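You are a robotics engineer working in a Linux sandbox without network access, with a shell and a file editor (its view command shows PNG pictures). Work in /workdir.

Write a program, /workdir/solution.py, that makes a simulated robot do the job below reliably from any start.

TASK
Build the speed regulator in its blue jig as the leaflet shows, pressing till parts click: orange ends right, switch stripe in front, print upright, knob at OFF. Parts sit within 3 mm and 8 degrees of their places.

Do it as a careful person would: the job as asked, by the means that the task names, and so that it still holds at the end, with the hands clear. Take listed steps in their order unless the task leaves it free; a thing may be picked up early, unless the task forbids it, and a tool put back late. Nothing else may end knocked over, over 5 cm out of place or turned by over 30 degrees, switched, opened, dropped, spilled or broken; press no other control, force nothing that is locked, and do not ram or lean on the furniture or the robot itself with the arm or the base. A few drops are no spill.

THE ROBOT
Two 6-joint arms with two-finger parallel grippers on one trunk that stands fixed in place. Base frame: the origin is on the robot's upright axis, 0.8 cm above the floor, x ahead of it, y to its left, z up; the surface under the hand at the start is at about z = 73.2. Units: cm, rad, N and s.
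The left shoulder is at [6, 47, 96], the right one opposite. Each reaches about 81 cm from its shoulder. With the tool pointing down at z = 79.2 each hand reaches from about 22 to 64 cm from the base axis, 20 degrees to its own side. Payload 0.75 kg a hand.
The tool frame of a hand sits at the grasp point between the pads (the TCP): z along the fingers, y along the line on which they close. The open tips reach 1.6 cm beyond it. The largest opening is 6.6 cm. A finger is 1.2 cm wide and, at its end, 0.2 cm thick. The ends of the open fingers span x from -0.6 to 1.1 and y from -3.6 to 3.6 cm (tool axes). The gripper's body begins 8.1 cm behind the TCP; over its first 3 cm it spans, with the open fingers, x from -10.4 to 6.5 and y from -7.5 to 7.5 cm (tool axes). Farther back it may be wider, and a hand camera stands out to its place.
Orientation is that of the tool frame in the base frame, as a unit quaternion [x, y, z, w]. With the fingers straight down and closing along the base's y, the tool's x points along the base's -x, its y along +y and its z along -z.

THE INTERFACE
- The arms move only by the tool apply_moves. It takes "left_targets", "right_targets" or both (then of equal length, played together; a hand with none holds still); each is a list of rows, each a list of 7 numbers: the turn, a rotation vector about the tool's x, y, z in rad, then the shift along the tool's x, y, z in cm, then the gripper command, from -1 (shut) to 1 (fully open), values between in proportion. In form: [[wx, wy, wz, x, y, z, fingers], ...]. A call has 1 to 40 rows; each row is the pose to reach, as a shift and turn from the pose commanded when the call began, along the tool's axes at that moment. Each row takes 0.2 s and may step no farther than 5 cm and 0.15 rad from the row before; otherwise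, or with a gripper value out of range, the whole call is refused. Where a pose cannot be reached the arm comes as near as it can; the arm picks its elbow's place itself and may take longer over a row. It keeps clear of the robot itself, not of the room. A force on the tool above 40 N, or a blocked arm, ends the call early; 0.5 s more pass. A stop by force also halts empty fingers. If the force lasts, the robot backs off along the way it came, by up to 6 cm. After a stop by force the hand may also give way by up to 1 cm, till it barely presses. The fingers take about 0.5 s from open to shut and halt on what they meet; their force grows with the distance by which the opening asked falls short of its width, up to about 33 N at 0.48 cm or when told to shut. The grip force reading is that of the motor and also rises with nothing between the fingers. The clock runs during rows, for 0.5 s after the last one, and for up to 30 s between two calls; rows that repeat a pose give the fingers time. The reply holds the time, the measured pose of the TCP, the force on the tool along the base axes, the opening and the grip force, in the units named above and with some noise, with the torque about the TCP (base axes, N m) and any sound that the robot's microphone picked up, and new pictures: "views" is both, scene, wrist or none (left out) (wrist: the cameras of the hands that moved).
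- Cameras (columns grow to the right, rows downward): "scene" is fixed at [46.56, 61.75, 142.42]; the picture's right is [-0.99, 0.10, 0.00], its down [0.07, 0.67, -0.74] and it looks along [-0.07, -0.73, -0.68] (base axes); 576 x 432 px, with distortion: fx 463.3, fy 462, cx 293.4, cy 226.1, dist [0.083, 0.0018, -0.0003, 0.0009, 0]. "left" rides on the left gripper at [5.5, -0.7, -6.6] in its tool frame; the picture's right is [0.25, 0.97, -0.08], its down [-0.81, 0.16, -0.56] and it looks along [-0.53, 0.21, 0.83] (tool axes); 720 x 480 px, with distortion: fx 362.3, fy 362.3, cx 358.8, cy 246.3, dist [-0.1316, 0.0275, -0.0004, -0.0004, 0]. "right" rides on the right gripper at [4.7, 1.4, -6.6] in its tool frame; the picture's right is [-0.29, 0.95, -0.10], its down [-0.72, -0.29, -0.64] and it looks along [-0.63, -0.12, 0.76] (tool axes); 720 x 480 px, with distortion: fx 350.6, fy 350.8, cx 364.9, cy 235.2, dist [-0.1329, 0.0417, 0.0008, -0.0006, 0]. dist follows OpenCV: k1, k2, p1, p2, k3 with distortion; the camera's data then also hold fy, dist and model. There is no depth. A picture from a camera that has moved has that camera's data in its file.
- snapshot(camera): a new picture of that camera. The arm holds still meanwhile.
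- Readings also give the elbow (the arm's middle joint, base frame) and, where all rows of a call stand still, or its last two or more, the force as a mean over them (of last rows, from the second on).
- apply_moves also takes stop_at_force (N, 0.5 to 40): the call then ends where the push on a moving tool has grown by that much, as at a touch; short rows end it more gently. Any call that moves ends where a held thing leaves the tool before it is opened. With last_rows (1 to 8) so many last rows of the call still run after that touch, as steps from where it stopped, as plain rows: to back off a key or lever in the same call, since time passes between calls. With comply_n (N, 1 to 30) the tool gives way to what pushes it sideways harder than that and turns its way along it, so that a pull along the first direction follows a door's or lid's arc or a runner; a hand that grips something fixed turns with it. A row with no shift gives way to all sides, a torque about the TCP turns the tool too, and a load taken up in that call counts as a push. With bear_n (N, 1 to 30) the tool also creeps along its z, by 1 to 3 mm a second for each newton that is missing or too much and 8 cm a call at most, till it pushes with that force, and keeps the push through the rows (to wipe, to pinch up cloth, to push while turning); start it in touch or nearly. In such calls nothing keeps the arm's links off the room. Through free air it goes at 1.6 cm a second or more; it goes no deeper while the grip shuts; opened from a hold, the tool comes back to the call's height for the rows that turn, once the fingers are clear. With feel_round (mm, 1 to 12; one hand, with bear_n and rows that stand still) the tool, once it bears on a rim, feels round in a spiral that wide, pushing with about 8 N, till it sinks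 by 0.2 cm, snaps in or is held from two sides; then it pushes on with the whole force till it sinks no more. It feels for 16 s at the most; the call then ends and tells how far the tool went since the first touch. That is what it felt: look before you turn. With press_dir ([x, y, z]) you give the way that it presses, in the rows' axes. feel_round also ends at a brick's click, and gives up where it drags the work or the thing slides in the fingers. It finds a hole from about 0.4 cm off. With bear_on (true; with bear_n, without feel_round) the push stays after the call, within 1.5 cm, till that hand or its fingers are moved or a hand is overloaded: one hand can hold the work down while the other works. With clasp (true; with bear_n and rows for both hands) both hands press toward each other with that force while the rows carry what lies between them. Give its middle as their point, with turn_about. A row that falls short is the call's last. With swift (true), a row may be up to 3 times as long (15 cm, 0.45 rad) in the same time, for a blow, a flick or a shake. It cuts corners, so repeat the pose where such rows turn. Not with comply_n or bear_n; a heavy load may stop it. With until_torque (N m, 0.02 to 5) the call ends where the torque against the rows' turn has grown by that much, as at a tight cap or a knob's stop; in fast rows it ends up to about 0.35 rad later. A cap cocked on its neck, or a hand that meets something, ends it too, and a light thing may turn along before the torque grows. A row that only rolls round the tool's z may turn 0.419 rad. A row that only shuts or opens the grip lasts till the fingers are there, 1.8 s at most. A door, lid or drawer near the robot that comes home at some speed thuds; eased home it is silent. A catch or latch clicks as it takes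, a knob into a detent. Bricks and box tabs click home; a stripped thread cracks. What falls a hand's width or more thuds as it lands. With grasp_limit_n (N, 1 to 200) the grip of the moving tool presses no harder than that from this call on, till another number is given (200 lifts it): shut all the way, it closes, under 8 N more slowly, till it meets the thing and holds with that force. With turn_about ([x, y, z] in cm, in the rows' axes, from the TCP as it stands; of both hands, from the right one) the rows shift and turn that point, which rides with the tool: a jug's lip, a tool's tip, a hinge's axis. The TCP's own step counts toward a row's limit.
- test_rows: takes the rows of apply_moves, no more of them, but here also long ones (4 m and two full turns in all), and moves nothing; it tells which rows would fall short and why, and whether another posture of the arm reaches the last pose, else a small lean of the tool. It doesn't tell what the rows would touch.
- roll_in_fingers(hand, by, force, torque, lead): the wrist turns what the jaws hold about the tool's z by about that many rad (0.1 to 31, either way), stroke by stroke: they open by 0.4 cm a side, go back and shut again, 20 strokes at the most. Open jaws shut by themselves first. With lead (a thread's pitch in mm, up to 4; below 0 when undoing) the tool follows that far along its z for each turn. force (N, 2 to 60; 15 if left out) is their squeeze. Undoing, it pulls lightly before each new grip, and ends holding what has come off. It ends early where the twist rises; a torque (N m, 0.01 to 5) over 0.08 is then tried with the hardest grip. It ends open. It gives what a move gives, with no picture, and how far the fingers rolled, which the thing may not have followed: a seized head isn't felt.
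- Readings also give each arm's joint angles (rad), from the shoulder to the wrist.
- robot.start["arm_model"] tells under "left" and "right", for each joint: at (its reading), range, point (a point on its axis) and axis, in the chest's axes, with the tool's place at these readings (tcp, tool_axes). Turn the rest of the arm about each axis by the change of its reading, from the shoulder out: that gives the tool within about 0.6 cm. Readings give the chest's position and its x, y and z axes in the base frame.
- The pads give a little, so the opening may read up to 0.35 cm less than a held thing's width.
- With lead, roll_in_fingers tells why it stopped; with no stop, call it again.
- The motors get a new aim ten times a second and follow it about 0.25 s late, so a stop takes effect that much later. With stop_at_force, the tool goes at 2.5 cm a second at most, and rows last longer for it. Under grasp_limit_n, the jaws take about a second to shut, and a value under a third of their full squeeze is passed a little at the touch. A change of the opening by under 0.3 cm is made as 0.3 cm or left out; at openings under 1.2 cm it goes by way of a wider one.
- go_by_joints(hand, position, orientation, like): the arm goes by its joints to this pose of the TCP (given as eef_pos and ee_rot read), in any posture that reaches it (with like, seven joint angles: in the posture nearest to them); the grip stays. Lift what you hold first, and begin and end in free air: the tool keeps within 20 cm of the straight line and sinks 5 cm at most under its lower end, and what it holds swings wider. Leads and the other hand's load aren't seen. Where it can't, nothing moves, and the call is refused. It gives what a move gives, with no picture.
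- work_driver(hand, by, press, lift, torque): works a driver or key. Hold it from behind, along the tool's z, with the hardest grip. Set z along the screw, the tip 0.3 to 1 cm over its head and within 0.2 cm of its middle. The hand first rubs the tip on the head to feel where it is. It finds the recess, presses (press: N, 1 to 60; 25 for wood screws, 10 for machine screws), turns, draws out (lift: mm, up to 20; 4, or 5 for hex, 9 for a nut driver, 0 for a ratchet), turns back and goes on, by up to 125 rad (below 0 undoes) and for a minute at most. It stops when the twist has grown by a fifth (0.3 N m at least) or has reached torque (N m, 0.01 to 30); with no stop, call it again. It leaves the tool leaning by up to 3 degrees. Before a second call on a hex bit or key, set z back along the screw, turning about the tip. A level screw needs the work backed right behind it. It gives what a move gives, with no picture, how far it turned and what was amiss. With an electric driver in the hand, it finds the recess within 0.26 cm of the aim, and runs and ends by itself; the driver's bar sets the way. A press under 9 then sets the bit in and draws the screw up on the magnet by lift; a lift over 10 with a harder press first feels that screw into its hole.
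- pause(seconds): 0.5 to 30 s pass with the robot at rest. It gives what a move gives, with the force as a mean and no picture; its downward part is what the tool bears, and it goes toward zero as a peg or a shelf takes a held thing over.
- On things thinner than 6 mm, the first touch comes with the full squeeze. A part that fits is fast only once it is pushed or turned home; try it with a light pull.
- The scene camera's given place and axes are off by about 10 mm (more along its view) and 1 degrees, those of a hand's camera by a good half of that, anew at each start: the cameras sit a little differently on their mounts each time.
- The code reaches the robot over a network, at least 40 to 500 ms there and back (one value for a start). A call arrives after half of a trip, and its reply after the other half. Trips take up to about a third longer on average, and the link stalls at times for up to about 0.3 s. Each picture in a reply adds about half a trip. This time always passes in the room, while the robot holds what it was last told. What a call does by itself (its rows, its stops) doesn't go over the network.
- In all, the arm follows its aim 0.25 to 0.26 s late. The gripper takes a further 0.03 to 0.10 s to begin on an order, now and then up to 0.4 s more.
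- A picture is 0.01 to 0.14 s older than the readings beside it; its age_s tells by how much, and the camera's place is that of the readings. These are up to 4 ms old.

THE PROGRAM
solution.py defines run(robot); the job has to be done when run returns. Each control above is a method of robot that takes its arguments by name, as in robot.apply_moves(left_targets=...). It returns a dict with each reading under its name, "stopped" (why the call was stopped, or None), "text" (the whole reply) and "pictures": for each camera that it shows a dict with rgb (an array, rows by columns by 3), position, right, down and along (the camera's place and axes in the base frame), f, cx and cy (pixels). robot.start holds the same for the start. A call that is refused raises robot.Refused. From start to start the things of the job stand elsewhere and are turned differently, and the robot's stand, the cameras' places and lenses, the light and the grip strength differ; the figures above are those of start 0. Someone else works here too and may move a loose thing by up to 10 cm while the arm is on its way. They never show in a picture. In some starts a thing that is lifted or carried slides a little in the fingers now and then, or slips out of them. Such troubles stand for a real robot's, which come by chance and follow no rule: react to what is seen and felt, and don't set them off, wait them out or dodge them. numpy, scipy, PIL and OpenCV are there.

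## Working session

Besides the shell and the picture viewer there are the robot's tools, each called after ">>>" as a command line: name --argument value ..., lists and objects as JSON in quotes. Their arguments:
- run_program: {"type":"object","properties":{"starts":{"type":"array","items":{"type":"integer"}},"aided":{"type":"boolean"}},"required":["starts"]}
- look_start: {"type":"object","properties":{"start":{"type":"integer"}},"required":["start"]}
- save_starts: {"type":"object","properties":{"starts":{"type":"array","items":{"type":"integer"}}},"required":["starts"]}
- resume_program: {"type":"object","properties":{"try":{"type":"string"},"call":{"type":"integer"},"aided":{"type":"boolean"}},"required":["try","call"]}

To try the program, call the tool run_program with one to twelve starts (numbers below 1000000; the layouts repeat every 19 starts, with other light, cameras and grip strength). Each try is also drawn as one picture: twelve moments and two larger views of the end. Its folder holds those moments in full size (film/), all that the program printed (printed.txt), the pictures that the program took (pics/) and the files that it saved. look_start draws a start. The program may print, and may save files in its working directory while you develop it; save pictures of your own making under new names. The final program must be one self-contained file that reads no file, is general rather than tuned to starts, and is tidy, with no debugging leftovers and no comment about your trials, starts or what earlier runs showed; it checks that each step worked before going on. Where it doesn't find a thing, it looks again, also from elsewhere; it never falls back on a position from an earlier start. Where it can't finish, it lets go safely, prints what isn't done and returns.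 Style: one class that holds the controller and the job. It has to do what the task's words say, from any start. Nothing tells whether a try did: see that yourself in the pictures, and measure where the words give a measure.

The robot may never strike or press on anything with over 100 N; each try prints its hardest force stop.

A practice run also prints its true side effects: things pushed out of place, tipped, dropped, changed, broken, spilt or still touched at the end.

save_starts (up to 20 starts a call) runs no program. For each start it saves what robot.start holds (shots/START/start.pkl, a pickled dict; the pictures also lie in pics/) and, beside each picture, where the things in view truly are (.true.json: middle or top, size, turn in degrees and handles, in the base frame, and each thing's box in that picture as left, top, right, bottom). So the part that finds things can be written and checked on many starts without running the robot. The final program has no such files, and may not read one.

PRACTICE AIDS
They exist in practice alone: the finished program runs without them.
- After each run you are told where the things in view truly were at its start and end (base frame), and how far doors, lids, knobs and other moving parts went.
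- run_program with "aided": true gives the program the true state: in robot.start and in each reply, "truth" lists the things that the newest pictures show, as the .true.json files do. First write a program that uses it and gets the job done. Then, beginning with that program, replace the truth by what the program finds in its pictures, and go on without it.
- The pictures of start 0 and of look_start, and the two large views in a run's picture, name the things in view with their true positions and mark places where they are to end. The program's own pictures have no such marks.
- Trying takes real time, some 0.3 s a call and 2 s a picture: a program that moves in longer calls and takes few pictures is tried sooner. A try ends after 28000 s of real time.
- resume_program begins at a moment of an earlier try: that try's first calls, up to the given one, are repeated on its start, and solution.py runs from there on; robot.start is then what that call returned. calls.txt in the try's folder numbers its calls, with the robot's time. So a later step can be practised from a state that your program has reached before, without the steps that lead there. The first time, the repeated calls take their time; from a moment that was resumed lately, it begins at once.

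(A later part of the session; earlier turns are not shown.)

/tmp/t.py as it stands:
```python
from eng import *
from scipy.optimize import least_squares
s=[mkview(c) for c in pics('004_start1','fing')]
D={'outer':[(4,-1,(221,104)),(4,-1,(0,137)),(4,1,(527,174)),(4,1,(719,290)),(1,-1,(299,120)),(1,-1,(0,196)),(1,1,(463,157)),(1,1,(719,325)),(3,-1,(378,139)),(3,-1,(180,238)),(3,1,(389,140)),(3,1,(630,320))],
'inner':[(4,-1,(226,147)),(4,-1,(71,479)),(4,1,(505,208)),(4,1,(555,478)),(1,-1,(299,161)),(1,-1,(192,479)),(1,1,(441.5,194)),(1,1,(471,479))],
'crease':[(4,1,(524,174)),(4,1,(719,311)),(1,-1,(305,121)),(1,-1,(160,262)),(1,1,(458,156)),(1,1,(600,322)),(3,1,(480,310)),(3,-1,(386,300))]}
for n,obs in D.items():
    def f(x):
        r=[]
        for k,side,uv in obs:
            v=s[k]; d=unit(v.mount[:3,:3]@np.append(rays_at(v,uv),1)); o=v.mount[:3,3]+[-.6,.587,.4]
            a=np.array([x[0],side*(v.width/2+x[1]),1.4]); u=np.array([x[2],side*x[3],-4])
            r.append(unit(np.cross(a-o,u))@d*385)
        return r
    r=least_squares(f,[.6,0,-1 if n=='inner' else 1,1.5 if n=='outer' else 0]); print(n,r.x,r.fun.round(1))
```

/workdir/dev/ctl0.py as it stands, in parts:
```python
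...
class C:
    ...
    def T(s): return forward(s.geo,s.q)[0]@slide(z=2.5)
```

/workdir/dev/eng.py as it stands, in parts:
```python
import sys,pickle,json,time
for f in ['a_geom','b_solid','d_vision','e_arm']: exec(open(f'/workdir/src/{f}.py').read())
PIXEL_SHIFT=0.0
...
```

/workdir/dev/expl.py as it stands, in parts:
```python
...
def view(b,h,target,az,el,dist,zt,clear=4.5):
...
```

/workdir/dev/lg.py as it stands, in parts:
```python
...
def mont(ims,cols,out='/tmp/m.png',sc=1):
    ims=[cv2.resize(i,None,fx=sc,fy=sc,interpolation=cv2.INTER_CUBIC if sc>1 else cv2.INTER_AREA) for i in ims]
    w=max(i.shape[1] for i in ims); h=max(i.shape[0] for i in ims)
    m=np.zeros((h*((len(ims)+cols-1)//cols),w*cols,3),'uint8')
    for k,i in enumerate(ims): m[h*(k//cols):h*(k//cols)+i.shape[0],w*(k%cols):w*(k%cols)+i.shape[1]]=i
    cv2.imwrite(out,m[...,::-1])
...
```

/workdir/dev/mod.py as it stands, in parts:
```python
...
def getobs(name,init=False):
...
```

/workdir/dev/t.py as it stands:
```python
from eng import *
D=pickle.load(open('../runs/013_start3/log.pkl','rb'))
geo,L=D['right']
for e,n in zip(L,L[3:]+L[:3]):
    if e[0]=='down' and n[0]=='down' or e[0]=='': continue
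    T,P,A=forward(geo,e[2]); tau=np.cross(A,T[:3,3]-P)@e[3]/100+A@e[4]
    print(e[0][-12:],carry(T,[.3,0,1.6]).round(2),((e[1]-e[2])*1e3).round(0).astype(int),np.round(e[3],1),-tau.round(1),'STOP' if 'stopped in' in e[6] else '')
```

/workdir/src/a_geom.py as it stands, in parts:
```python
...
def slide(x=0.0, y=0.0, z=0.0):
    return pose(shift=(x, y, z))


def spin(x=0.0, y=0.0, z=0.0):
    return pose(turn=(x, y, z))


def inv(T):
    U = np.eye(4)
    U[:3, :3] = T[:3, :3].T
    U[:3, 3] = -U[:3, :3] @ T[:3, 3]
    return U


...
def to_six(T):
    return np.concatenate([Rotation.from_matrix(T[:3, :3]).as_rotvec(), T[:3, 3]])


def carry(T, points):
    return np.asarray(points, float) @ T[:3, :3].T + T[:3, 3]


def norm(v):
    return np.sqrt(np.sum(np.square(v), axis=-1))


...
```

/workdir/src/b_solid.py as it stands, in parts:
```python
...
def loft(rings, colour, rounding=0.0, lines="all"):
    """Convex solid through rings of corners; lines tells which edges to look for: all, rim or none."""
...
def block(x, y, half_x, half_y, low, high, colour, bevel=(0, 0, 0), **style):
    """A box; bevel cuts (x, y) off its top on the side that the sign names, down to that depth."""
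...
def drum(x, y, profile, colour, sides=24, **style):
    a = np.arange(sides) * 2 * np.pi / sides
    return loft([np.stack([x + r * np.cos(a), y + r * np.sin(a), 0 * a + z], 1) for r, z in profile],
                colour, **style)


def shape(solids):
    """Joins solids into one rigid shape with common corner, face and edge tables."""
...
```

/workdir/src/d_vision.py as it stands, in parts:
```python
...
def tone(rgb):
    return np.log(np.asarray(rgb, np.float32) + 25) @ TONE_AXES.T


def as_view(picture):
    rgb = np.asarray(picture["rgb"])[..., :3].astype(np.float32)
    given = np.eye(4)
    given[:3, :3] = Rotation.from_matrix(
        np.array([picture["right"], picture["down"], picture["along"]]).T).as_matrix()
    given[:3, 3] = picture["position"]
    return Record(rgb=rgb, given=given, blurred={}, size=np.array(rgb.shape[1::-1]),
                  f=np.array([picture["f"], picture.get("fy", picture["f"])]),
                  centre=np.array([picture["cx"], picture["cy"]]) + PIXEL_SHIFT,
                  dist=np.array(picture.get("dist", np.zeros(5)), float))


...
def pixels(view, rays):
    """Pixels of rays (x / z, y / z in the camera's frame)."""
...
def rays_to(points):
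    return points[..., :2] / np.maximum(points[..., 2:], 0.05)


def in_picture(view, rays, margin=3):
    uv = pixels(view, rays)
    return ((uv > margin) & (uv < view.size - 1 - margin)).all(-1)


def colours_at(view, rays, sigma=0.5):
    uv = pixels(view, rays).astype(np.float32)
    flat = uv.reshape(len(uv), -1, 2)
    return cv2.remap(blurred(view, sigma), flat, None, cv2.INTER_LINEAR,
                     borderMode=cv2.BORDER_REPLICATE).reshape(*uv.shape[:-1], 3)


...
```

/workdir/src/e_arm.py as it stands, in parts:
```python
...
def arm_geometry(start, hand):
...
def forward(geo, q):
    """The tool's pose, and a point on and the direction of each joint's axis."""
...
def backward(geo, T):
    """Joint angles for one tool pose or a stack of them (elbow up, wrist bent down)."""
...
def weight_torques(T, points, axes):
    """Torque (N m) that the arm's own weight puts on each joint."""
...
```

>>> run_program --starts '[3]' --aided true

```text
start 3: the program ran to its end; ended at 197 s after 107 calls; force stops 3, the hardest at 42 N; side effects: none; picture: runs/013_start3/film.png
truly, at the start (base frame, cm): regulator backplate middle [33.9, 15.1, 74.8], turned -67.0 degrees; circuit board middle [58.1, 29.3, 75.9], turned -99.0 degrees; yellow capacitor middle [36.9, -9.1, 74.8], turned 116.0 degrees; red capacitor middle [42.6, -10.1, 74.9], turned 90.0 degrees; blue capacitor middle [43.5, 0.4, 75.0], turned -61.0 degrees; rotary switch middle [37.9, -14.0, 76.0], turned -57.0 degrees; regulator cover middle [57.5, -10.5, 75.2], turned -87.0 degrees; regulator knob middle [67.9, -18.8, 74.9], turned -72.0 degrees
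truly, at the end (base frame, cm): regulator backplate middle [33.9, 15.1, 74.8], turned -67.0 degrees; circuit board middle [58.1, 29.3, 75.9], turned -99.0 degrees; yellow capacitor middle [36.9, -9.1, 74.8], turned 116.0 degrees; red capacitor middle [42.6, -10.1, 74.9], turned 90.0 degrees; blue capacitor middle [43.5, 0.4, 75.0], turned -61.0 degrees; rotary switch middle [37.9, -14.0, 76.0], turned -57.0 degrees; regulator cover middle [57.5, -10.5, 75.2], turned -87.0 degrees
```

```bash
cd /workdir/dev && python3 t.py | sed 's/  */ /g'
```

```text
down [ 59.91 -39.59 74.49] [ -3 2 13 -12 -12 2] [0.9 0.2 1.2] [-0.1 0.7 0.5 0. 0.1 0. ] 
down [ 59.9 -39.59 74.12] [ -3 2 12 -13 -9 2] [0.8 0.2 1.3] [-0. 0.7 0.5 -0. -0. 0. ] 
down [ 59.91 -39.56 74.06] [ -3 6 13 -14 -14 2] [-0.7 -0.6 3.6] [ 0.3 1.7 0.6 0.1 -0.3 -0. ] 
ess(0, 0, 0) [ 59.91 -39.56 74.06] [ -3 6 13 -14 -14 2] [-0.8 -0.9 4. ] [ 0.5 1.9 0.6 0.1 -0.3 -0. ] 
ss(0, 0, -2) [ 59.91 -39.57 74.04] [ -3 10 14 -14 -12 2] [-5.5 -0.3 11.2] [-0.2 5.1 1.3 -0.1 -1. -0. ] 
ss(0, 0, -4) [ 59.93 -39.57 74.02] [ -2 14 16 -15 -12 2] [ 0.5 -0.8 14.7] [ 0.5 8. 3.9 0.1 -0.1 -0. ] 
ss(0, 0, -6) [ 59.93 -39.57 74.02] [ -2 18 18 -15 -11 2] [ 1.2 0.1 15.9] [-0. 8.8 4.5 0.1 0.1 0. ] 
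ss(0, 0, -8) [ 59.93 -39.58 74.01] [ -2 24 16 -17 -7 4] [-2.3 -0.9 18.1] [ 0.3 9.4 4.1 0.1 -0.4 -0. ] 
s(0, 0, -11) [ 59.92 -39.58 74.01] [ -2 30 20 -18 -7 4] [ 1.5 0.8 19.2] [-0.4 10.8 5.6 -0.1 0.3 0. ] 
s(0, 0, -14) [ 59.94 -39.59 73.99] [ -2 37 23 -19 -5 4] [ 2.8 -0.3 21.7] [ 0.4 12.4 6.7 0.1 0.5 -0. ] 
s(0, 0, -14) [ 59.94 -39.59 73.99] [ -2 37 23 -19 -5 4] [ 3.2 -0. 21.8] [ 0.2 12.5 6.9 0.1 0.6 0. ] 
s(0, 0, -14) [ 59.94 -39.59 73.99] [ -2 37 23 -19 -5 4] [ 3.4 -0. 21.8] [ 0.3 12.5 6.9 0. 0.6 -0. ] 
s(0, 0, -18) [ 59.96 -39.59 73.98] [ -2 45 26 -19 -3 3] [ 3.9 0.7 25.6] [-0.1 14.7 8.1 -0.1 0.7 0. ] 
s(4, 0, -18) [ 59.96 -39.6 73.97] [ -9 43 18 -27 -25 3] [-10.3 1.3 24.4] [-1.4 11.1 3.1 -0.6 -2.1 -0.1] 
(-4, 0, -18) [ 59.94 -39.59 74. ] [ 4 49 31 -6 20 2] [13.8 0.1 22.7] [ 0.9 15.5 11. 0.3 3. 0. ] 
s(0, 4, -18) [ 59.95 -39.52 74. ] [50 46 24 49 -5 -2] [ 3.1 -17.8 22.5] [ 9.9 12.5 6.3 3.5 0.3 -0. ] 
(0, -4, -18) [ 59.96 -39.73 73.96] [-56 46 25 -76 1 10] [ 3.5 18.8 22.4] [-9.9 13.4 8. -3.5 1.2 -0. ] 
s(0, 0, -18) [ 59.96 -39.66 73.97] [ -3 46 24 -13 -2 14] [ 0.3 -0.3 24.3] [ 0.1 13.4 6.7 0.1 0.2 0.1] 
s(0, 0, -12) [ 59.93 -39.66 74. ] [ -2 33 19 -12 -5 10] [-0.4 -0.8 17.8] [ 0.4 9.7 4.7 0.1 -0. 0. ] 
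ss(0, 0, -6) [ 59.9 -39.67 74.04] [ -2 21 13 -13 -8 9] [-4.6 -1.1 11.7] [ 0.2 5.6 1.7 0.1 -0.8 0. ] 
ess(0, 0, 0) [ 59.9 -39.67 74.05] [ -1 8 8 -14 -10 8] [-2.1 -0.8 8.1] [ 0.3 3.8 1.3 0.1 -0.6 0. ] 
s(0, 0, -18) [ 59.95 -39.66 73.97] [ -1 43 31 -17 -10 6] [ 4.5 0.7 25.1] [-0.1 14.6 8.2 -0.1 0.8 0. ] 
s(0, 0, -22) [ 59.95 -39.66 73.97] [ -1 53 30 -18 -4 6] [ 4.4 -0.1 29.4] [ 0.4 17. 9.4 0. 0.9 -0. ] 
s(0, 0, -26) [ 59.95 -39.66 73.95] [ -2 63 32 -17 0 4] [ 7.1 0.9 33.5] [ 0. 19.7 11.4 -0.1 1.4 0. ] 
s(0, 0, -30) [ 59.95 -39.66 73.95] [ -2 71 37 -18 0 4] [ 5.2 0.3 35.4] [ 0.2 20.5 11.4 -0. 1.2 -0. ] 
s(0, 0, -34) [ 59.93 -39.48 74.06] [ -4 83 38 -23 2 6] [-1.5 0.1 3.6] [-0.1 1.7 0.5 -0.1 -0.3 -0. ] STOP
down [ 60.24 -39.57 74.67] [ 0 13 -1 7 -4 -6] [-2.8 0.2 1.6] [-0.4 0.2 -0.7 0. -0.6 0. ] 
down [ 60.25 -39.55 74.36] [ 0 12 -1 6 -4 -5] [-3. 0. 2.] [-0.3 0.3 -0.7 0. -0.7 0. ] 
down [ 60.28 -39.55 74.35] [ 0 19 -2 6 -7 -6] [-5. -0.5 4.5] [-0.1 1.2 -0.8 0.1 -1. 0. ] 
ess(0, 0, 0) [ 60.28 -39.55 74.35] [ 0 19 -2 6 -7 -6] [-4.5 -0.6 4.7] [-0.1 1.4 -0.5 -0. -0.9 -0. ] 
ss(0, 0, -2) [ 60.32 -39.56 74.34] [ 0 22 0 -4 -2 -1] [-4.8 -0.4 7.5] [-0.2 3. 0.3 -0.1 -0.8 -0. ] 
ss(0, 0, -4) [ 60.33 -39.57 74.32] [ 0 26 3 -11 0 -1] [-4.1 0.7 8.8] [-0.6 3.9 1. -0.3 -0.6 -0. ] 
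ss(0, 0, -6) [ 60.33 -39.6 74.29] [ -1 30 6 -15 4 -2] [-3.7 1.5 15.1] [-1. 7.4 3. -0.8 -0.3 -0.1] 
ss(0, 0, -8) [ 60.33 -39.61 74.29] [ -1 34 8 -23 5 -1] [-0.6 2.3 15.7] [-1.2 8.4 4.3 -1.1 0.3 -0.1] 
s(0, 0, -11) [ 60.34 -39.61 74.29] [ -3 41 13 -31 8 0] [ 3.5 3. 17.6] [-1.4 10.1 6.3 -1.3 0.9 -0.1] 
s(0, 0, -14) [ 60.34 -39.61 74.28] [ -5 47 18 -36 11 3] [ 6.3 4.3 17.8] [-1.8 10.9 7.4 -1.6 1.4 -0.2] 
s(0, 0, -14) [ 60.34 -39.61 74.28] [ -5 47 18 -36 11 3] [ 6.7 4.2 17.9] [-1.7 11. 7.6 -1.6 1.4 -0.1] 
s(0, 0, -14) [ 60.34 -39.61 74.28] [ -5 47 18 -36 11 4] [ 6.7 4.1 18. ] [-1.7 11. 7.5 -1.6 1.4 -0.1] 
s(0, 0, -18) [ 60.34 -39.63 74.27] [-10 56 23 -33 17 -6] [ 8.4 6.1 23.2] [-2.6 14.5 10. -2.1 2.2 -0.2] 
s(4, 0, -18) [ 60.35 -39.61 74.27] [-17 53 17 -19 -5 -4] [-2. 5.8 19.5] [-3.2 10.1 4.9 -1.6 -0.1 -0.1] 
(-4, 0, -18) [ 60.31 -39.61 74.28] [ -6 60 31 -37 38 -5] [18.8 5.6 19.9] [-1.6 14.9 13. -2.2 4.2 -0.2] 
s(0, 4, -18) [ 60.32 -39.45 74.33] [38 57 25 16 21 3] [ 7.1 -9.9 19.3] [ 5.9 12. 8.2 0.3 2.7 0.1] 
(0, -4, -18) [ 60.29 -39.81 74.24] [-61 57 23 -68 9 -10] [ 7.6 19.2 22.7] [-9.7 14. 9.6 -3.8 1.2 -0.4] 
s(0, 0, -18) [ 60.28 -39.75 74.26] [-10 57 24 -21 15 -7] [ 3.8 3.7 23. ] [-1.7 13.3 8.1 -1.6 1.4 -0.1] 
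s(0, 0, -12) [ 60.27 -39.7 74.28] [ -6 44 15 -12 7 1] [ 0.4 2.2 16.6] [-1.2 9. 4.9 -1. 0.4 -0.1] 
ss(0, 0, -6) [ 60.26 -39.69 74.3 ] [-1 31 6 -5 -1 4] [-2.4 -0.3 11.8] [-0.1 5.7 2.3 -0.4 -0.3 -0. ] 
ess(0, 0, 0) [ 60.37 -39.65 74.36] [ 2 19 -3 3 -2 1] [-5.5 -1. 6.4] [ 0.1 2.1 -0.4 0. -1. -0. ] 
s(0, 0, -18) [ 60.4 -39.76 74.28] [ -5 56 22 -45 19 -2] [11.4 5.4 21.7] [-2. 14.1 10.5 -2.1 2.5 -0.2] 
s(0, 0, -22) [ 60.4 -39.74 74.28] [-10 64 30 -42 23 -4] [12.2 6.9 24.8] [-2.8 16.2 12. -2.3 3. -0.2] 
s(0, 0, -26) [ 60.4 -39.75 74.26] [-12 73 35 -55 27 -3] [18.1 9.2 27.1] [-3.6 18.6 14.9 -2.9 4.1 -0.2] 
s(0, 0, -30) [ 60.36 -39.71 74.26] [-17 83 38 -56 34 -5] [22.8 10.3 29.9] [-3.8 21. 17.4 -3.2 5. -0.2] 
s(0, 0, -34) [ 60.37 -39.56 74.36] [-19 92 45 -79 35 -3] [-4.1 0. 7. ] [-0.3 3. 0.5 -0.1 -0.5 0. ] STOP
down [ 60.62 -40.28 74.95] [ 2 11 1 20 -2 -18] [-1.7 -0.4 1.2] [ 0.1 0.2 -0.4 0. -0.3 0. ] 
down [ 60.61 -40.29 74.63] [ 2 11 0 21 -1 -18] [-1.4 -0.2 1.7] [ 0.1 0.5 -0.1 0. -0.3 0. ] 
down [ 60.63 -40.3 74.56] [ 3 16 -1 20 -5 -18] [-4. -0.1 4.8] [-0.2 1.6 -0.3 -0.1 -0.6 -0. ] 
ess(0, 0, 0) [ 60.63 -40.3 74.56] [ 3 16 -1 20 -5 -18] [-4.5 -0.4 5.2] [-0.1 1.7 -0.4 -0.1 -0.6 -0. ] 
ss(0, 0, -2) [ 60.65 -40.3 74.55] [ 3 20 1 18 2 -15] [-4.1 -0.6 6.8] [ 0. 3. 0.5 -0. -0.2 -0. ] 
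ss(0, 0, -4) [ 60.65 -40.3 74.55] [ 4 25 4 20 6 -14] [ 0.4 -0.3 9.7] [ 0.2 5.3 3. 0.1 0.7 -0. ] 
ss(0, 0, -6) [ 60.66 -40.31 74.54] [ 5 28 8 14 10 -9] [ 2.4 -0.5 10.1] [0.4 5.8 3.8 0.2 1. 0. ] 
ss(0, 0, -8) [ 60.66 -40.3 74.54] [ 4 32 10 19 14 -12] [ 3.5 0.3 10. ] [ 0.1 6.1 4.3 0.1 1.3 -0. ] 
s(0, 0, -11) [ 60.65 -40.3 74.53] [ 4 39 14 23 20 -16] [ 6.4 -1. 13.4] [ 1. 8.6 6.4 0.3 2.1 -0. ] 
s(0, 0, -14) [ 60.65 -40.32 74.53] [ 6 44 19 16 26 -8] [ 9. 0.8 14.6] [0.1 9.9 8.1 0.3 3. 0. ] 
s(0, 0, -14) [ 60.65 -40.32 74.53] [ 6 44 19 16 26 -8] [ 9.2 0.8 14.2] [0.1 9.8 8. 0.3 3. 0. ] 
s(0, 0, -14) [ 60.65 -40.32 74.53] [ 6 44 19 16 26 -8] [ 8.7 0.7 14. ] [ 0.2 9.6 7.8 0.2 2.9 -0. ] 
s(0, 0, -18) [ 60.58 -40.31 74.52] [ 5 53 25 22 29 -13] [12.2 -0.3 17. ] [ 0.9 12.1 10.1 0.4 3.8 0. ] 
s(4, 0, -18) [ 60.59 -40.33 74.48] [ -1 49 19 15 9 -14] [ 1. 1.2 20.3] [-0.6 11.1 6.4 0.1 1.6 -0. ] 
(-4, 0, -18) [ 60.55 -40.3 74.5 ] [ 12 56 34 29 47 -16] [19. -0.4 18.7] [ 1.5 14.3 13.2 0.6 5.2 0. ] 
s(0, 4, -18) [ 60.48 -40.15 74.52] [ 54 53 25 49 18 -13] [ 8.8 -13.4 20.1] [ 7.7 12.5 8.9 1.8 2.6 0.2] 
(0, -4, -18) [ 60.44 -40.45 74.49] [-44 54 27 -12 26 -14] [ 8.2 13.4 19.2] [-6.6 12.8 9.9 -1. 3.9 -0.2] 
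s(0, 0, -18) [ 60.44 -40.38 74.49] [ 5 53 26 27 20 -24] [ 8.2 0. 19.6] [ 0.5 12.3 9.1 0.4 3. 0.1] 
s(0, 0, -12) [ 60.43 -40.37 74.51] [ 6 42 17 14 7 -12] [ 5.3 -1. 17.3] [ 0.9 10.4 7.1 0.4 2.1 0.1] 
ss(0, 0, -6) [ 60.43 -40.28 74.52] [ 3 30 7 15 -3 -9] [-3.2 -1.2 12.7] [0.4 6. 2.3 0.2 0. 0.1] 
ess(0, 0, 0) [ 60.7 -40.16 74.56] [ 2 16 0 12 0 -12] [-5.1 -0.4 7.5] [-0.1 2.9 0.1 -0. -0.6 0. ] 
s(0, 0, -18) [ 60.69 -40.17 74.52] [ 4 52 26 16 36 -6] [15.4 0.7 16.8] [ 0.6 12.6 11.3 0.4 4.4 0. ] 
s(0, 0, -22) [ 60.68 -40.18 74.5 ] [ 5 60 31 18 45 -13] [17.5 0.7 20.3] [ 0.8 15. 13.2 0.5 5.1 0. ] 
s(0, 0, -26) [ 60.63 -40.21 74.49] [ 5 68 36 23 51 -17] [21.5 2.5 22.3] [ 0. 16.8 15.3 0.4 6. 0. ] 
s(0, 0, -30) [ 60.51 -40.23 74.48] [ 6 77 43 20 51 -14] [22.7 1.9 27.5] [ 0.5 20.1 17.6 0.5 6.8 -0. ] 
s(0, 0, -34) [ 60.49 -40.23 74.56] [ 5 88 46 27 60 -18] [27.3 2.3 28.3] [ 0.6 20.8 19. 0.6 7.1 0. ] STOP
```

```bash
cd /workdir/dev && cat > t.py <<'EOF'
from eng import *
for run in ('012_start3','012_start11'):
  D=pickle.load(open(f'../runs/{run}/log.pkl','rb'))
  for h in D:
    geo,L=D[h]; E=np.eye(4); X=[]
    for e in L:
        if 'stopped in' in e[6]: E=forward(geo,e[2])[0]@inv(forward(geo,e[1])[0])
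        if 'reach' in e[6]: print('reach'); break
        if e[0]=='far':
            c=backward(geo,E@forward(geo,e[1])[0]); X.append((c-e[2],np.sign(e[1]-e[5]),weight_torques(*forward(geo,e[2])),e[2],(e[1]-e[5])/2))
    lag,sg,tau,Q,V=map(np.array,zip(*X)); print(run,h,len(lag)); R=np.zeros_like(lag)
    for j in range(6):
        A=np.stack([np.ones(len(lag)),sg[:,j]]+([tau[:,j],sg[:,j]*abs(tau[:,j])] if j in(1,) else [tau[:,j]] if j in (2,3,4) else []),1)
        x=np.linalg.lstsq(A,lag[:,j]*1e3,rcond=None)[0]; R[:,j]=lag[:,j]-A@x/1e3
        print('  ',j+1,x.round(1),'res %.1f'%(R[:,j].std()*1e3),'tau %.1f %.1f'%(tau[:,j].min(),tau[:,j].max()))
    Ec=np.array([to_six(inv(forward(geo,q)[0])@forward(geo,q+r)[0]) for q,r in zip(Q,R)]); print('   cart res',Ec.std(0))
EOF
python3 t.py | sed 's/  */ /g'
```

```text
012_start3 right 40
 1 [1.7 2.4] res 2.1 tau -0.0 -0.0
 2 [ 2.3 5. -2. 2.1] res 3.7 tau 2.5 8.8
 3 [ 9. 8.2 -5.5] res 3.6 tau 2.5 3.5
 4 [3.4 2. 6.8] res 4.9 tau -0.3 0.2
 5 [ 3.5 5.3 -12.9] res 3.5 tau -0.2 0.3
 6 [-0.6 3.5] res 5.1 tau -0.0 0.0
 cart res [0.004 0.004 0.003 0.072 0.077 0.126]
012_start3 left 40
 1 [4.7 2.6] res 1.8 tau -0.0 -0.0
 2 [ 3.2 8.6 -2.3 1.6] res 3.6 tau 1.9 8.4
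 3 [-1.2 6.7 -1.3] res 3.9 tau 2.7 3.5
 4 [-2. 3.5 0.3] res 4.4 tau -0.2 0.3
 5 [ 1.9 4. -8.1] res 3.7 tau -0.2 0.3
 6 [2.9 4.1] res 4.7 tau -0.0 0.0
 cart res [0.003 0.003 0.003 0.074 0.055 0.131]
012_start11 right 40
 1 [4. 2.5] res 2.3 tau -0.0 -0.0
 2 [-2.1 6.9 -1.9 1.8] res 5.7 tau 2.5 8.8
 3 [-1.2 6.9 -0.9] res 2.7 tau 2.6 3.5
 4 [0.2 3.1 8.8] res 3.8 tau -0.3 0.2
 5 [ -0.2 4.2 -11.2] res 3.1 tau -0.2 0.3
 6 [5.3 5.6] res 4.5 tau -0.0 0.0
 cart res [0.004 0.005 0.002 0.073 0.067 0.209]
012_start11 left 40
 1 [2.1 2.7] res 1.8 tau -0.0 -0.0
 2 [ 6.3 6.7 -2.9 1.8] res 3.8 tau 1.8 8.4
 3 [-6.7 8.3 0.4] res 2.8 tau 2.7 3.6
 4 [-0.4 4.9 4.7] res 3.6 tau -0.2 0.3
 5 [ 1. 5.3 -4.6] res 3.3 tau -0.2 0.3
 6 [1.9 4.2] res 3.8 tau -0.0 0.0
 cart res [0.003 0.004 0.002 0.078 0.055 0.15 ]
```

```bash
cd /workdir/dev && export OMP_NUM_THREADS=1 OPENBLAS_NUM_THREADS=1
cat > t.py <<'EOF'
from mod import *
obs=getobs('cover'); ims=[]
for o in obs[::3][:3]:
    X,Y=np.meshgrid(np.arange(-6,6,.03),np.arange(3.3,-3.3,-.03)); P=np.stack([X,Y,0*X+2.38],-1)
    ims.append(colours_at(o.view,rays_to(carry(o.T,P))).clip(0,255).astype('uint8'))
for n,idx in (('board',[0,2,6]),('backplate',[0,9,17]),('yellow',[0]),('red',[0,3]),('blue',[0]),('knob',[0]),('switch',[1])):
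    obs=getobs(n)
    for k in idx:
        o=obs[k]; uv=pixels(o.view,rays_to(carry(o.T,[0,0,1]))); r=int(o.view.f[0]/o.T[2,3]*(8 if n[0]=='b' and n!='blue' else 3.2))
        ims.append(cv2.resize(cv2.getRectSubPix(o.view.rgb.astype('uint8'),(2*r,int(1.4*r)),tuple(uv)),(400,280),interpolation=cv2.INTER_CUBIC))
mont(ims,3)
EOF
python3 t.py
```

```text
(no output)
```

View /tmp/m.png

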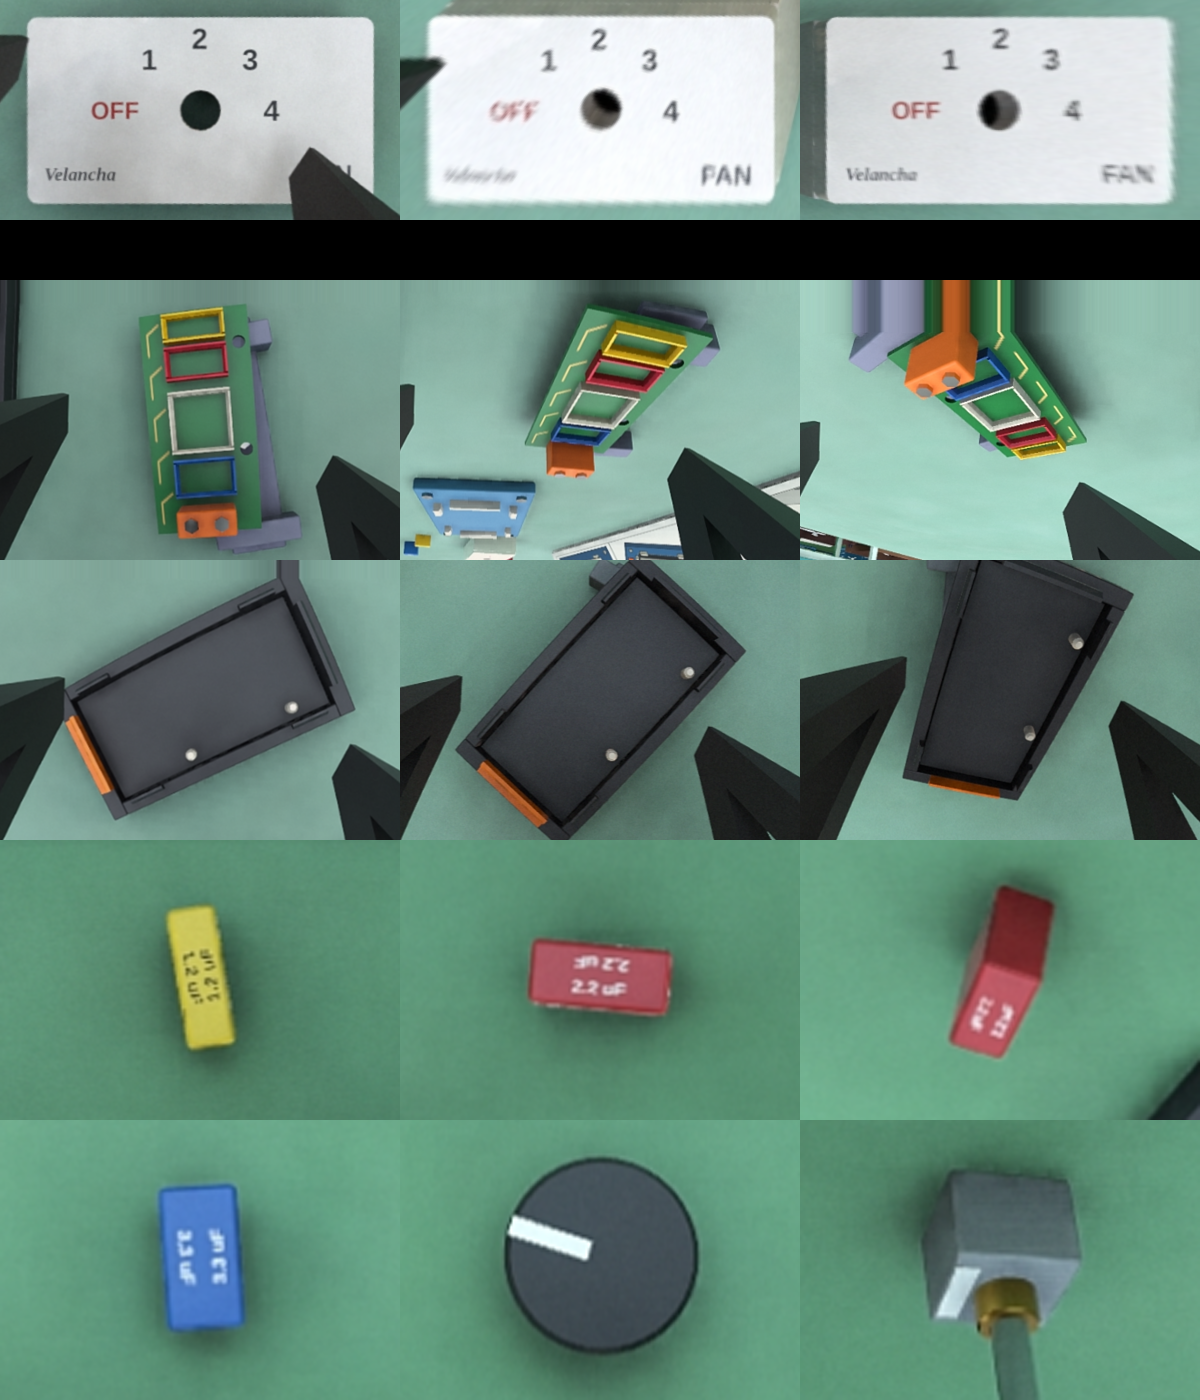

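```bash
cd /workdir && df -h . | tail -1 && free -g | head -2 && ls runs/005_start1/pics | head -8 && head -c 600 runs/005_start1/calls.txt && cat > src/c_parts.py <<'EOF'
# ---------------------------------------------------------------- the jig, the parts and the hand
# A part's frame: x toward the orange end, y toward the far side, z up from its foot.

TABLE, DARK, WHITE, GREY = (105, 165, 140), (58, 58, 66), (225, 225, 225), (125, 130, 148)
ORANGE, YELLOW, RED, BLUE = (235, 130, 65), (225, 195, 55), (195, 60, 70), (45, 95, 195)
JIG_BLUE, GREEN, BRASS, STEEL, BLACK = (60, 115, 185), (65, 140, 85), (170, 140, 55), (160, 175, 170), (45, 45, 45)
SIDES = (-1, 1)
TIP = np.array([0.32, 0.0, 1.6])        # middle of the fingers' ends in the tool frame


def mark(x, y, half_x, half_y, z, colour, lines="none"):
    return block(x, y, half_x, half_y, z, z + 0.02, colour, lines=lines)


def finger_section(side, opening, z):
    k = (TIP[2] - z) / 4
    front, back = 0.82 + 0.8 * k, -0.187 - 1.422 * k
    inner, outer = side * (opening / 2 + 0.01 + 0.389 * k), side * (opening / 2 + 0.17 + 1.747 * k)
    return [(front, inner, z), (front, outer, z), (back, outer, z), (back, inner, z)]


def fingers(opening):
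    blades = [loft([finger_section(s, opening, z) for z in (-6, TIP[2])], BLACK, lines="rim") for s in SIDES]
    roots = [block(0, s * (opening / 2 + 3.6), 1.8, 1.9, -7, -3, BLACK, lines="none") for s in SIDES]
    return shape(blades + roots)


def jig_solids():
    solids = [block(0, 0, 8, 4.6, 0, 1, JIG_BLUE, rounding=0.2), mark(7, 0, 0.6, 1.2, 1, ORANGE, "all")]
    for i in SIDES:
        solids.append(block(5.555 * i, 0, 0.305, 2, 1, 1.7, WHITE, (-0.15 * i, 0, 0.23)))
        for j in SIDES:
            solids.append(block(4 * i, 3.155 * j, 0.8, 0.305, 1, 1.7, WHITE, (0, -0.15 * j, 0.23)))
            solids.append(drum(7.1 * i, 3.6 * j, [(0.45, 1), (0.45, 1.25)], STEEL, 6, lines="none"))
    return solids


def backplate_solids():
    solids = [block(0, 0, 5.2, 2.8, 0, 0.55, DARK, lines="rim"), mark(5.05, 0, 0.13, 1.6, 1.02, ORANGE, "all")]
    for i in SIDES:
        solids.append(block(4.89 * i, 0, 0.31, 2.8, 0.55, 1.02, DARK))
        solids.append(block(0, 2.54 * i, 4.58, 0.26, 0.55, 1.02, DARK))
        solids.append(block(4.72 * i, 0, 0.143, 1.6, 1.02, 1.55, ORANGE if i > 0 else DARK, (0.135 * i, 0, 0.27)))
        solids += [block(3.41 * i, 2.375 * j, 0.7, 0.097, 1.02, 1.55, DARK, (0, 0.12 * j, 0.27)) for j in SIDES]
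    return solids + [drum(x, 1.73, [(0.195, 0.55), (0.195, 1.14), (0.1, 1.26)], WHITE, 12, lines="rim")
                     for x in (-3, 1.2)]


def board_solids():
    solids = [block(0, 0, 4.45, 2.15, 0, 0.2, GREEN), block(3.8, 0, 0.5, 1.1, 0.2, 1.79, ORANGE, rounding=0.08)]
    solids += [drum(x, 1.725, [(0.26, 0.2), (0.26, 0.202)], DARK, 12) for x in (-3, 1.2)]
    for i in SIDES:
        solids.append(drum(3.8, 0.55 * i, [(0.3, 1.79), (0.3, 1.9)], STEEL, 6, lines="none"))
        for x, half, colour in ((-3.7, 0.39, YELLOW), (-2.3, 0.49, RED), (0, 1.04, WHITE), (2.2, 0.59, BLUE)):
            solids.append(block(x + i * (half + 0.085), 0, 0.085, 1.21, 0.2, 0.6, colour, (-0.075 * i, 0, 0.145)))
            solids.append(block(x, 1.125 * i, half, 0.085, 0.2, 0.6, colour, (0, -0.075 * i, 0.145)))
    return solids


def capacitor_solids(half, height, colour, ink):
    return [block(0, 0, half, 1, 0, height, colour, rounding=0.07), mark(0, 0, 0.6 * half, 0.42, height, ink)]


def switch_solids():
    return [block(0, 0, 1, 1, 0, 1.62, GREY, rounding=0.17), mark(0, -0.76, 0.69, 0.18, 1.62, WHITE, "all"),
            drum(0, 0, [(0.49, 1.62), (0.49, 2.2)], BRASS, 16),
            drum(0, 0, [(0.29, 2.2), (0.29, 3.83), (0.22, 4)], STEEL, 16, lines="rim")]


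def cover_solids():
    ink = (160, 160, 160)
    digits = [mark(x, y, 0.2, 0.28, 2.38, ink) for x, y in ((-1.5, 1.5), (0, 2.13), (1.5, 1.5), (2.13, 0))]
    words = [mark(-2.55, 0, 0.7, 0.22, 2.38, (195, 150, 150)), mark(-3.6, -1.95, 1.07, 0.17, 2.38, ink),
             mark(3.8, -1.95, 0.75, 0.28, 2.38, ink)]
    return [block(0, 0, 5.2, 2.8, 0, 2.38, WHITE), drum(0, 0, [(0.6, 2.38), (0.6, 2.385)], DARK, 20), *digits, *words]


def knob_solids():
    return [drum(0, 0, [(1.4, 0), (1.4, 1.7)], DARK, 48), mark(-0.83, 0, 0.62, 0.147, 1.7, WHITE, "all")]


def grip(heading, width, height, floor, x=0.0):
    """A way to hold a part: heading of the closing line, middle of the hold, lowest place for a finger."""
    return Record(axis=spin(z=heading)[:3, 0], width=width, middle=np.array([x, 0.0, height]), floor=floor)


def kind(name, solids, turns=2, either_way=False, **fitting):
    """A kind of thing; turns tells in how many headings its outline is the same.

    A part goes on the thing named base, with its foot at seat. Coming from above it meets the
    guides when it is entry above that, and it is pressed home at the point push."""
    form = shape(solids)
    size = np.ptp(solids[0].corners, axis=0)
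    return Record(name=name, form=form, turns=turns, either_way=either_way, size=size,
                  height=form.corners[:, 2].max(), radius=norm(form.corners[:, :2]).max(),
                  small=size.max() < 4, **fitting)


def capacitor(name, half, height, x, colour, ink):
    return kind(name + " capacitor", capacitor_solids(half, height, colour, ink), either_way=True,
                base="board", seat=slide(x, 0, 0.2), entry=0.4, push=(0, 0, height),
                grips=[grip(np.pi / 2, 2.0, 0.65 * height, 0.58), grip(0, 2 * half, height - 0.3, height - 0.8)])


JIG = kind("jig", jig_solids())
PARTS = [
    kind("backplate", backplate_solids(), base="jig", seat=slide(z=1), entry=0.7, push=(0, 0, 0.55),
         grips=[grip(np.pi / 2, 5.6, 0.6, 0.2)]),
    kind("board", board_solids(), base="backplate", seat=slide(z=0.55), entry=1.0, push=(0, 0, 0.2),
         grips=[grip(np.pi / 2, 2.2, 1.1, 0.6, x=3.8)]),
    capacitor("yellow", 0.35, 1.5, -3.7, YELLOW, (170, 150, 50)),
    capacitor("red", 0.45, 1.7, -2.3, RED, (210, 115, 120)),
    capacitor("blue", 0.55, 1.9, 2.2, BLUE, (100, 135, 210)),
    kind("switch", switch_solids(), turns=4, base="board", seat=slide(z=0.2), entry=0.4, push=(0, 0, 4),
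         grips=[grip(np.pi / 2, 2.0, 1.05, 0.6), grip(0, 2.0, 1.05, 0.6)]),
    kind("cover", cover_solids(), base="backplate", seat=slide(z=1.02), entry=0.55, push=(1.3, 0, 2.38),
         grips=[grip(np.pi / 2, 5.6, 1.4, 0.7)]),
    kind("knob", knob_solids(), turns=36, base="switch", seat=slide(z=2.8), entry=1.2, push=(0, 0, 1.7),
         grips=[grip(k * np.pi / 12, 2.8, 0.95, 0.35) for k in range(12)]),
]


EOF
sed -i 's/ + PIXEL_SHIFT,/,/' src/d_vision.py
cd dev && sed -i "s/for f in \['a_geom','b_solid','d_vision','e_arm'\]/for f in ['a_geom','b_solid','c_parts','d_vision','e_arm']/; /^PIXEL_SHIFT/d; /^TABLE=/d" eng.py && cat > t.py <<'EOF'
from eng import *
import glob
print(tone(TABLE))
for f in sorted(glob.glob('../shots/*/start.pkl'))[:38]:
    s=pickle.load(open(f,'rb')); o=[]
    for h in('left','right'):
        v=as_view(s['pictures'][h]); X,Y=np.meshgrid(np.arange(30,65.),np.arange(-40,40.)); r=rays_to(carry(inv(v.given),np.stack([X,Y,0*X+74],-1)))
        t=tone(colours_at(v,r))[in_picture(v,r)]; t=t[t[:,1]<-.12]; o+=[*np.median(t,0)]
    print(f.split('/')[2],np.round(o,2),s['left_grip_width'],np.round(s['left_eef_pos']),np.round(s['right_eef_pos']))
g=arm_geometry(s,'left'); print(g)
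EOF
python3 t.py | sed 's/  */ /g'
```

```text
/dev/vda        252G  2.0G   80G   3% /
               total        used        free      shared  buff/cache   available
Mem:               3           0           3           0           0           3
000_left.json
000_left.png
000_right.json
000_right.png
000_scene.json
000_scene.png
002_left.json
002_left.png
1 4.0 s apply_moves
2 7.8 s apply_moves
3 9.3 s apply_moves
4 11.0 s apply_moves
5 12.7 s apply_moves
6 14.7 s apply_moves
7 16.7 s apply_moves
8 20.4 s apply_moves
9 23.0 s apply_moves
10 24.9 s apply_moves
11 26.9 s apply_moves
12 28.0 s apply_moves
13 29.6 s apply_moves
14 32.2 s apply_moves
15 34.7 s apply_moves
16 37.5 s apply_moves
17 39.5 s apply_moves
18 42.0 s apply_moves
19 43.6 s apply_moves
20 45.8 s apply_moves
21 47.0 s apply_moves
22 48.6 s apply_moves
23 51.3 s apply_moves
24 53.1 s apply_moves
25 55.3 s apply_moves
26 56.6 s apply_moves
27 58.1 s apply_moves
28 59.8 s apply_mo[ 5.075 -0.342 -0.049]
0 [ 5.17 -0.39 -0.26 4.93 -0.33 -0.16] 6.6 [ 33. 12. 102.] [ 39. -15. 97.]
1 [ 5.22 -0.2 -0.04 5.31 -0.19 -0.09] 6.59 [ 37. 19. 100.] [ 35. -7. 102.]
10 [ 5.34 -0.31 -0.06 5.34 -0.25 -0.05] 6.59 [ 26. 13. 108.] [ 37. -20. 100.]
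11 [ 5.01 -0.22 -0.04 5.19 -0.2 -0.01] 6.61 [ 33. 12. 101.] [ 33. -14. 104.]
12 [ 5.2 -0.21 -0.09 5.17 -0.22 0. ] 6.59 [39. 14. 98.] [ 36. -21. 106.]
13 [ 5.22 -0.29 -0.17 5.18 -0.17 -0.16] 6.59 [ 36. 21. 102.] [ 34. -10. 98.]
14 [ 5.31 -0.16 -0.19 5.33 -0.19 -0.12] 6.6 [ 28. 6. 108.] [ 42. -26. 101.]
15 [ 5.03 -0.27 -0.15 5.03 -0.28 -0.09] 6.59 [ 35. 2. 100.] [ 38. -33. 109.]
16 [ 5.03 -0.27 -0.03 4.97 -0.35 -0.02] 6.59 [ 29. 5. 106.] [ 38. -33. 101.]
17 [ 4.98 -0.19 -0.15 5.23 -0.29 -0.12] 6.6 [ 32. 16. 107.] [ 35. -68. 96.]
18 [ 5.08 -0.24 -0.14 5.07 -0.19 -0.04] 6.6 [ 38. 18. 101.] [ 39. -16. 97.]
19 [ 5.21 -0.22 -0.11 5.22 -0.16 -0.06] 6.59 [ 27. 11. 108.] [ 34. -10. 98.]
1900 [ 5.07 -0.25 0.01 5.17 -0.23 -0.03] 6.6 [ 32. 14. 104.] [ 38. -18. 101.]
190003 [ 5.12 -0.17 0.02 5.13 -0.2 0.07] 6.6 [ 32. 14. 102.] [ 34. -12. 105.]
190007 [ 5.15 -0.2 -0.04 5.15 -0.31 -0.1 ] 6.59 [35. 3. 96.] [ 42. -38. 102.]
190013 [ 4.99 -0.17 -0.14 4.83 -0.25 -0.15] 6.6 [ 41. 27. 103.] [ 28. -7. 105.]
190016 [ 4.89 -0.2 -0.09 5.27 -0.16 -0.11] 6.6 [35. 5. 96.] [ 33. -30. 99.]
190017 [ 5. -0.24 0.05 4.96 -0.34 -0.01] 6.6 [ 36. 21. 101.] [ 27. -10. 106.]
1903 [ 4.96 -0.27 -0.13 4.89 -0.25 -0.01] 6.61 [ 27. 11. 108.] [ 34. -11. 99.]
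1907 [ 5.16 -0.2 -0.16 5.18 -0.27 -0.27] 6.6 [ 35. 7. 102.] [ 40. -28. 99.]
1913 [ 5.11 -0.15 -0.06 5.08 -0.17 -0.1 ] 6.6 [ 45. 34. 102.] [ 28. -8. 106.]
1916 [ 5.16 -0.21 -0.04 5.14 -0.2 -0.1 ] 6.6 [35. 3. 96.] [ 35. -24. 105.]
2 [ 5.16 -0.23 -0.05 5.1 -0.2 0.05] 6.59 [37. 34. 98.] [35. -2. 97.]
20 [ 5.06 -0.36 -0.09 5. -0.29 -0.08] 6.59 [ 35. 22. 106.] [ 27. -9. 107.]
21 [ 4.87 -0.33 -0.03 4.87 -0.3 -0.01] 6.59 [36. 35. 97.] [35. -2. 97.]
22 [ 4.92 -0.39 -0.2 5. -0.37 -0.21] 6.59 [ 37. 19. 102.] [ 28. -8. 108.]
23 [ 4.96 -0.22 -0.12 5.11 -0.22 -0.08] 6.6 [ 32. 14. 102.] [ 37. -20. 99.]
24 [ 4.95 -0.27 -0.13 5.07 -0.2 -0.22] 6.59 [ 37. 32. 107.] [ 28. -7. 106.]
25 [ 5.13 -0.17 -0.07 5.03 -0.15 -0.08] 6.59 [ 33. 13. 102.] [ 37. -19. 101.]
26 [ 4.94 -0.34 -0.17 5.1 -0.29 -0.2 ] 6.59 [35. 4. 96.] [ 35. -22. 107.]
3 [ 4.92 -0.37 0.02 4.95 -0.36 -0.03] 6.61 [ 32. 15. 104.] [ 32. -15. 102.]
38 [ 4.98 -0.17 0. 4.99 -0.18 -0.01] 6.59 [ 36. 21. 106.] [ 38. -17. 98.]
4 [ 5.2 -0.27 -0.07 5.16 -0.25 -0.08] 6.59 [ 33. 13. 100.] [ 37. -20. 103.]
5 [ 4.99 -0.27 -0.19 4.93 -0.27 -0.1 ] 6.61 [36. 21. 99.] [ 29. -5. 107.]
57 [ 5.05 -0.21 -0.01 5.04 -0.21 -0.06] 6.61 [39. 16. 98.] [ 28. -8. 105.]
6 [ 5.05 -0.3 -0.04 5.2 -0.27 0.06] 6.59 [ 33. 13. 101.] [ 36. -21. 98.]
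7 [ 4.98 -0.28 -0.11 4.96 -0.25 0.01] 6.61 [ 28. 7. 105.] [ 35. -22. 100.]
8 [ 5.03 -0.21 -0.08 5. -0.23 -0.04] 6.6 [ 35. 7. 104.] [ 34. -24. 104.]
namespace(shoulder=array([ 6., 47., 96.]), side=np.float64(-1.0), low=array([-3.054, -1.815, 0.035, -3.054, -1.833, -3.054]), high=array([3.054, 1.222, 3.107, 3.054, 2.199, 3.054]), upper=np.float64(30.59411708155671), crook=np.float64(0.19739555984988075), fore=30.0, hand=np.float64(19.972083016050178))
```

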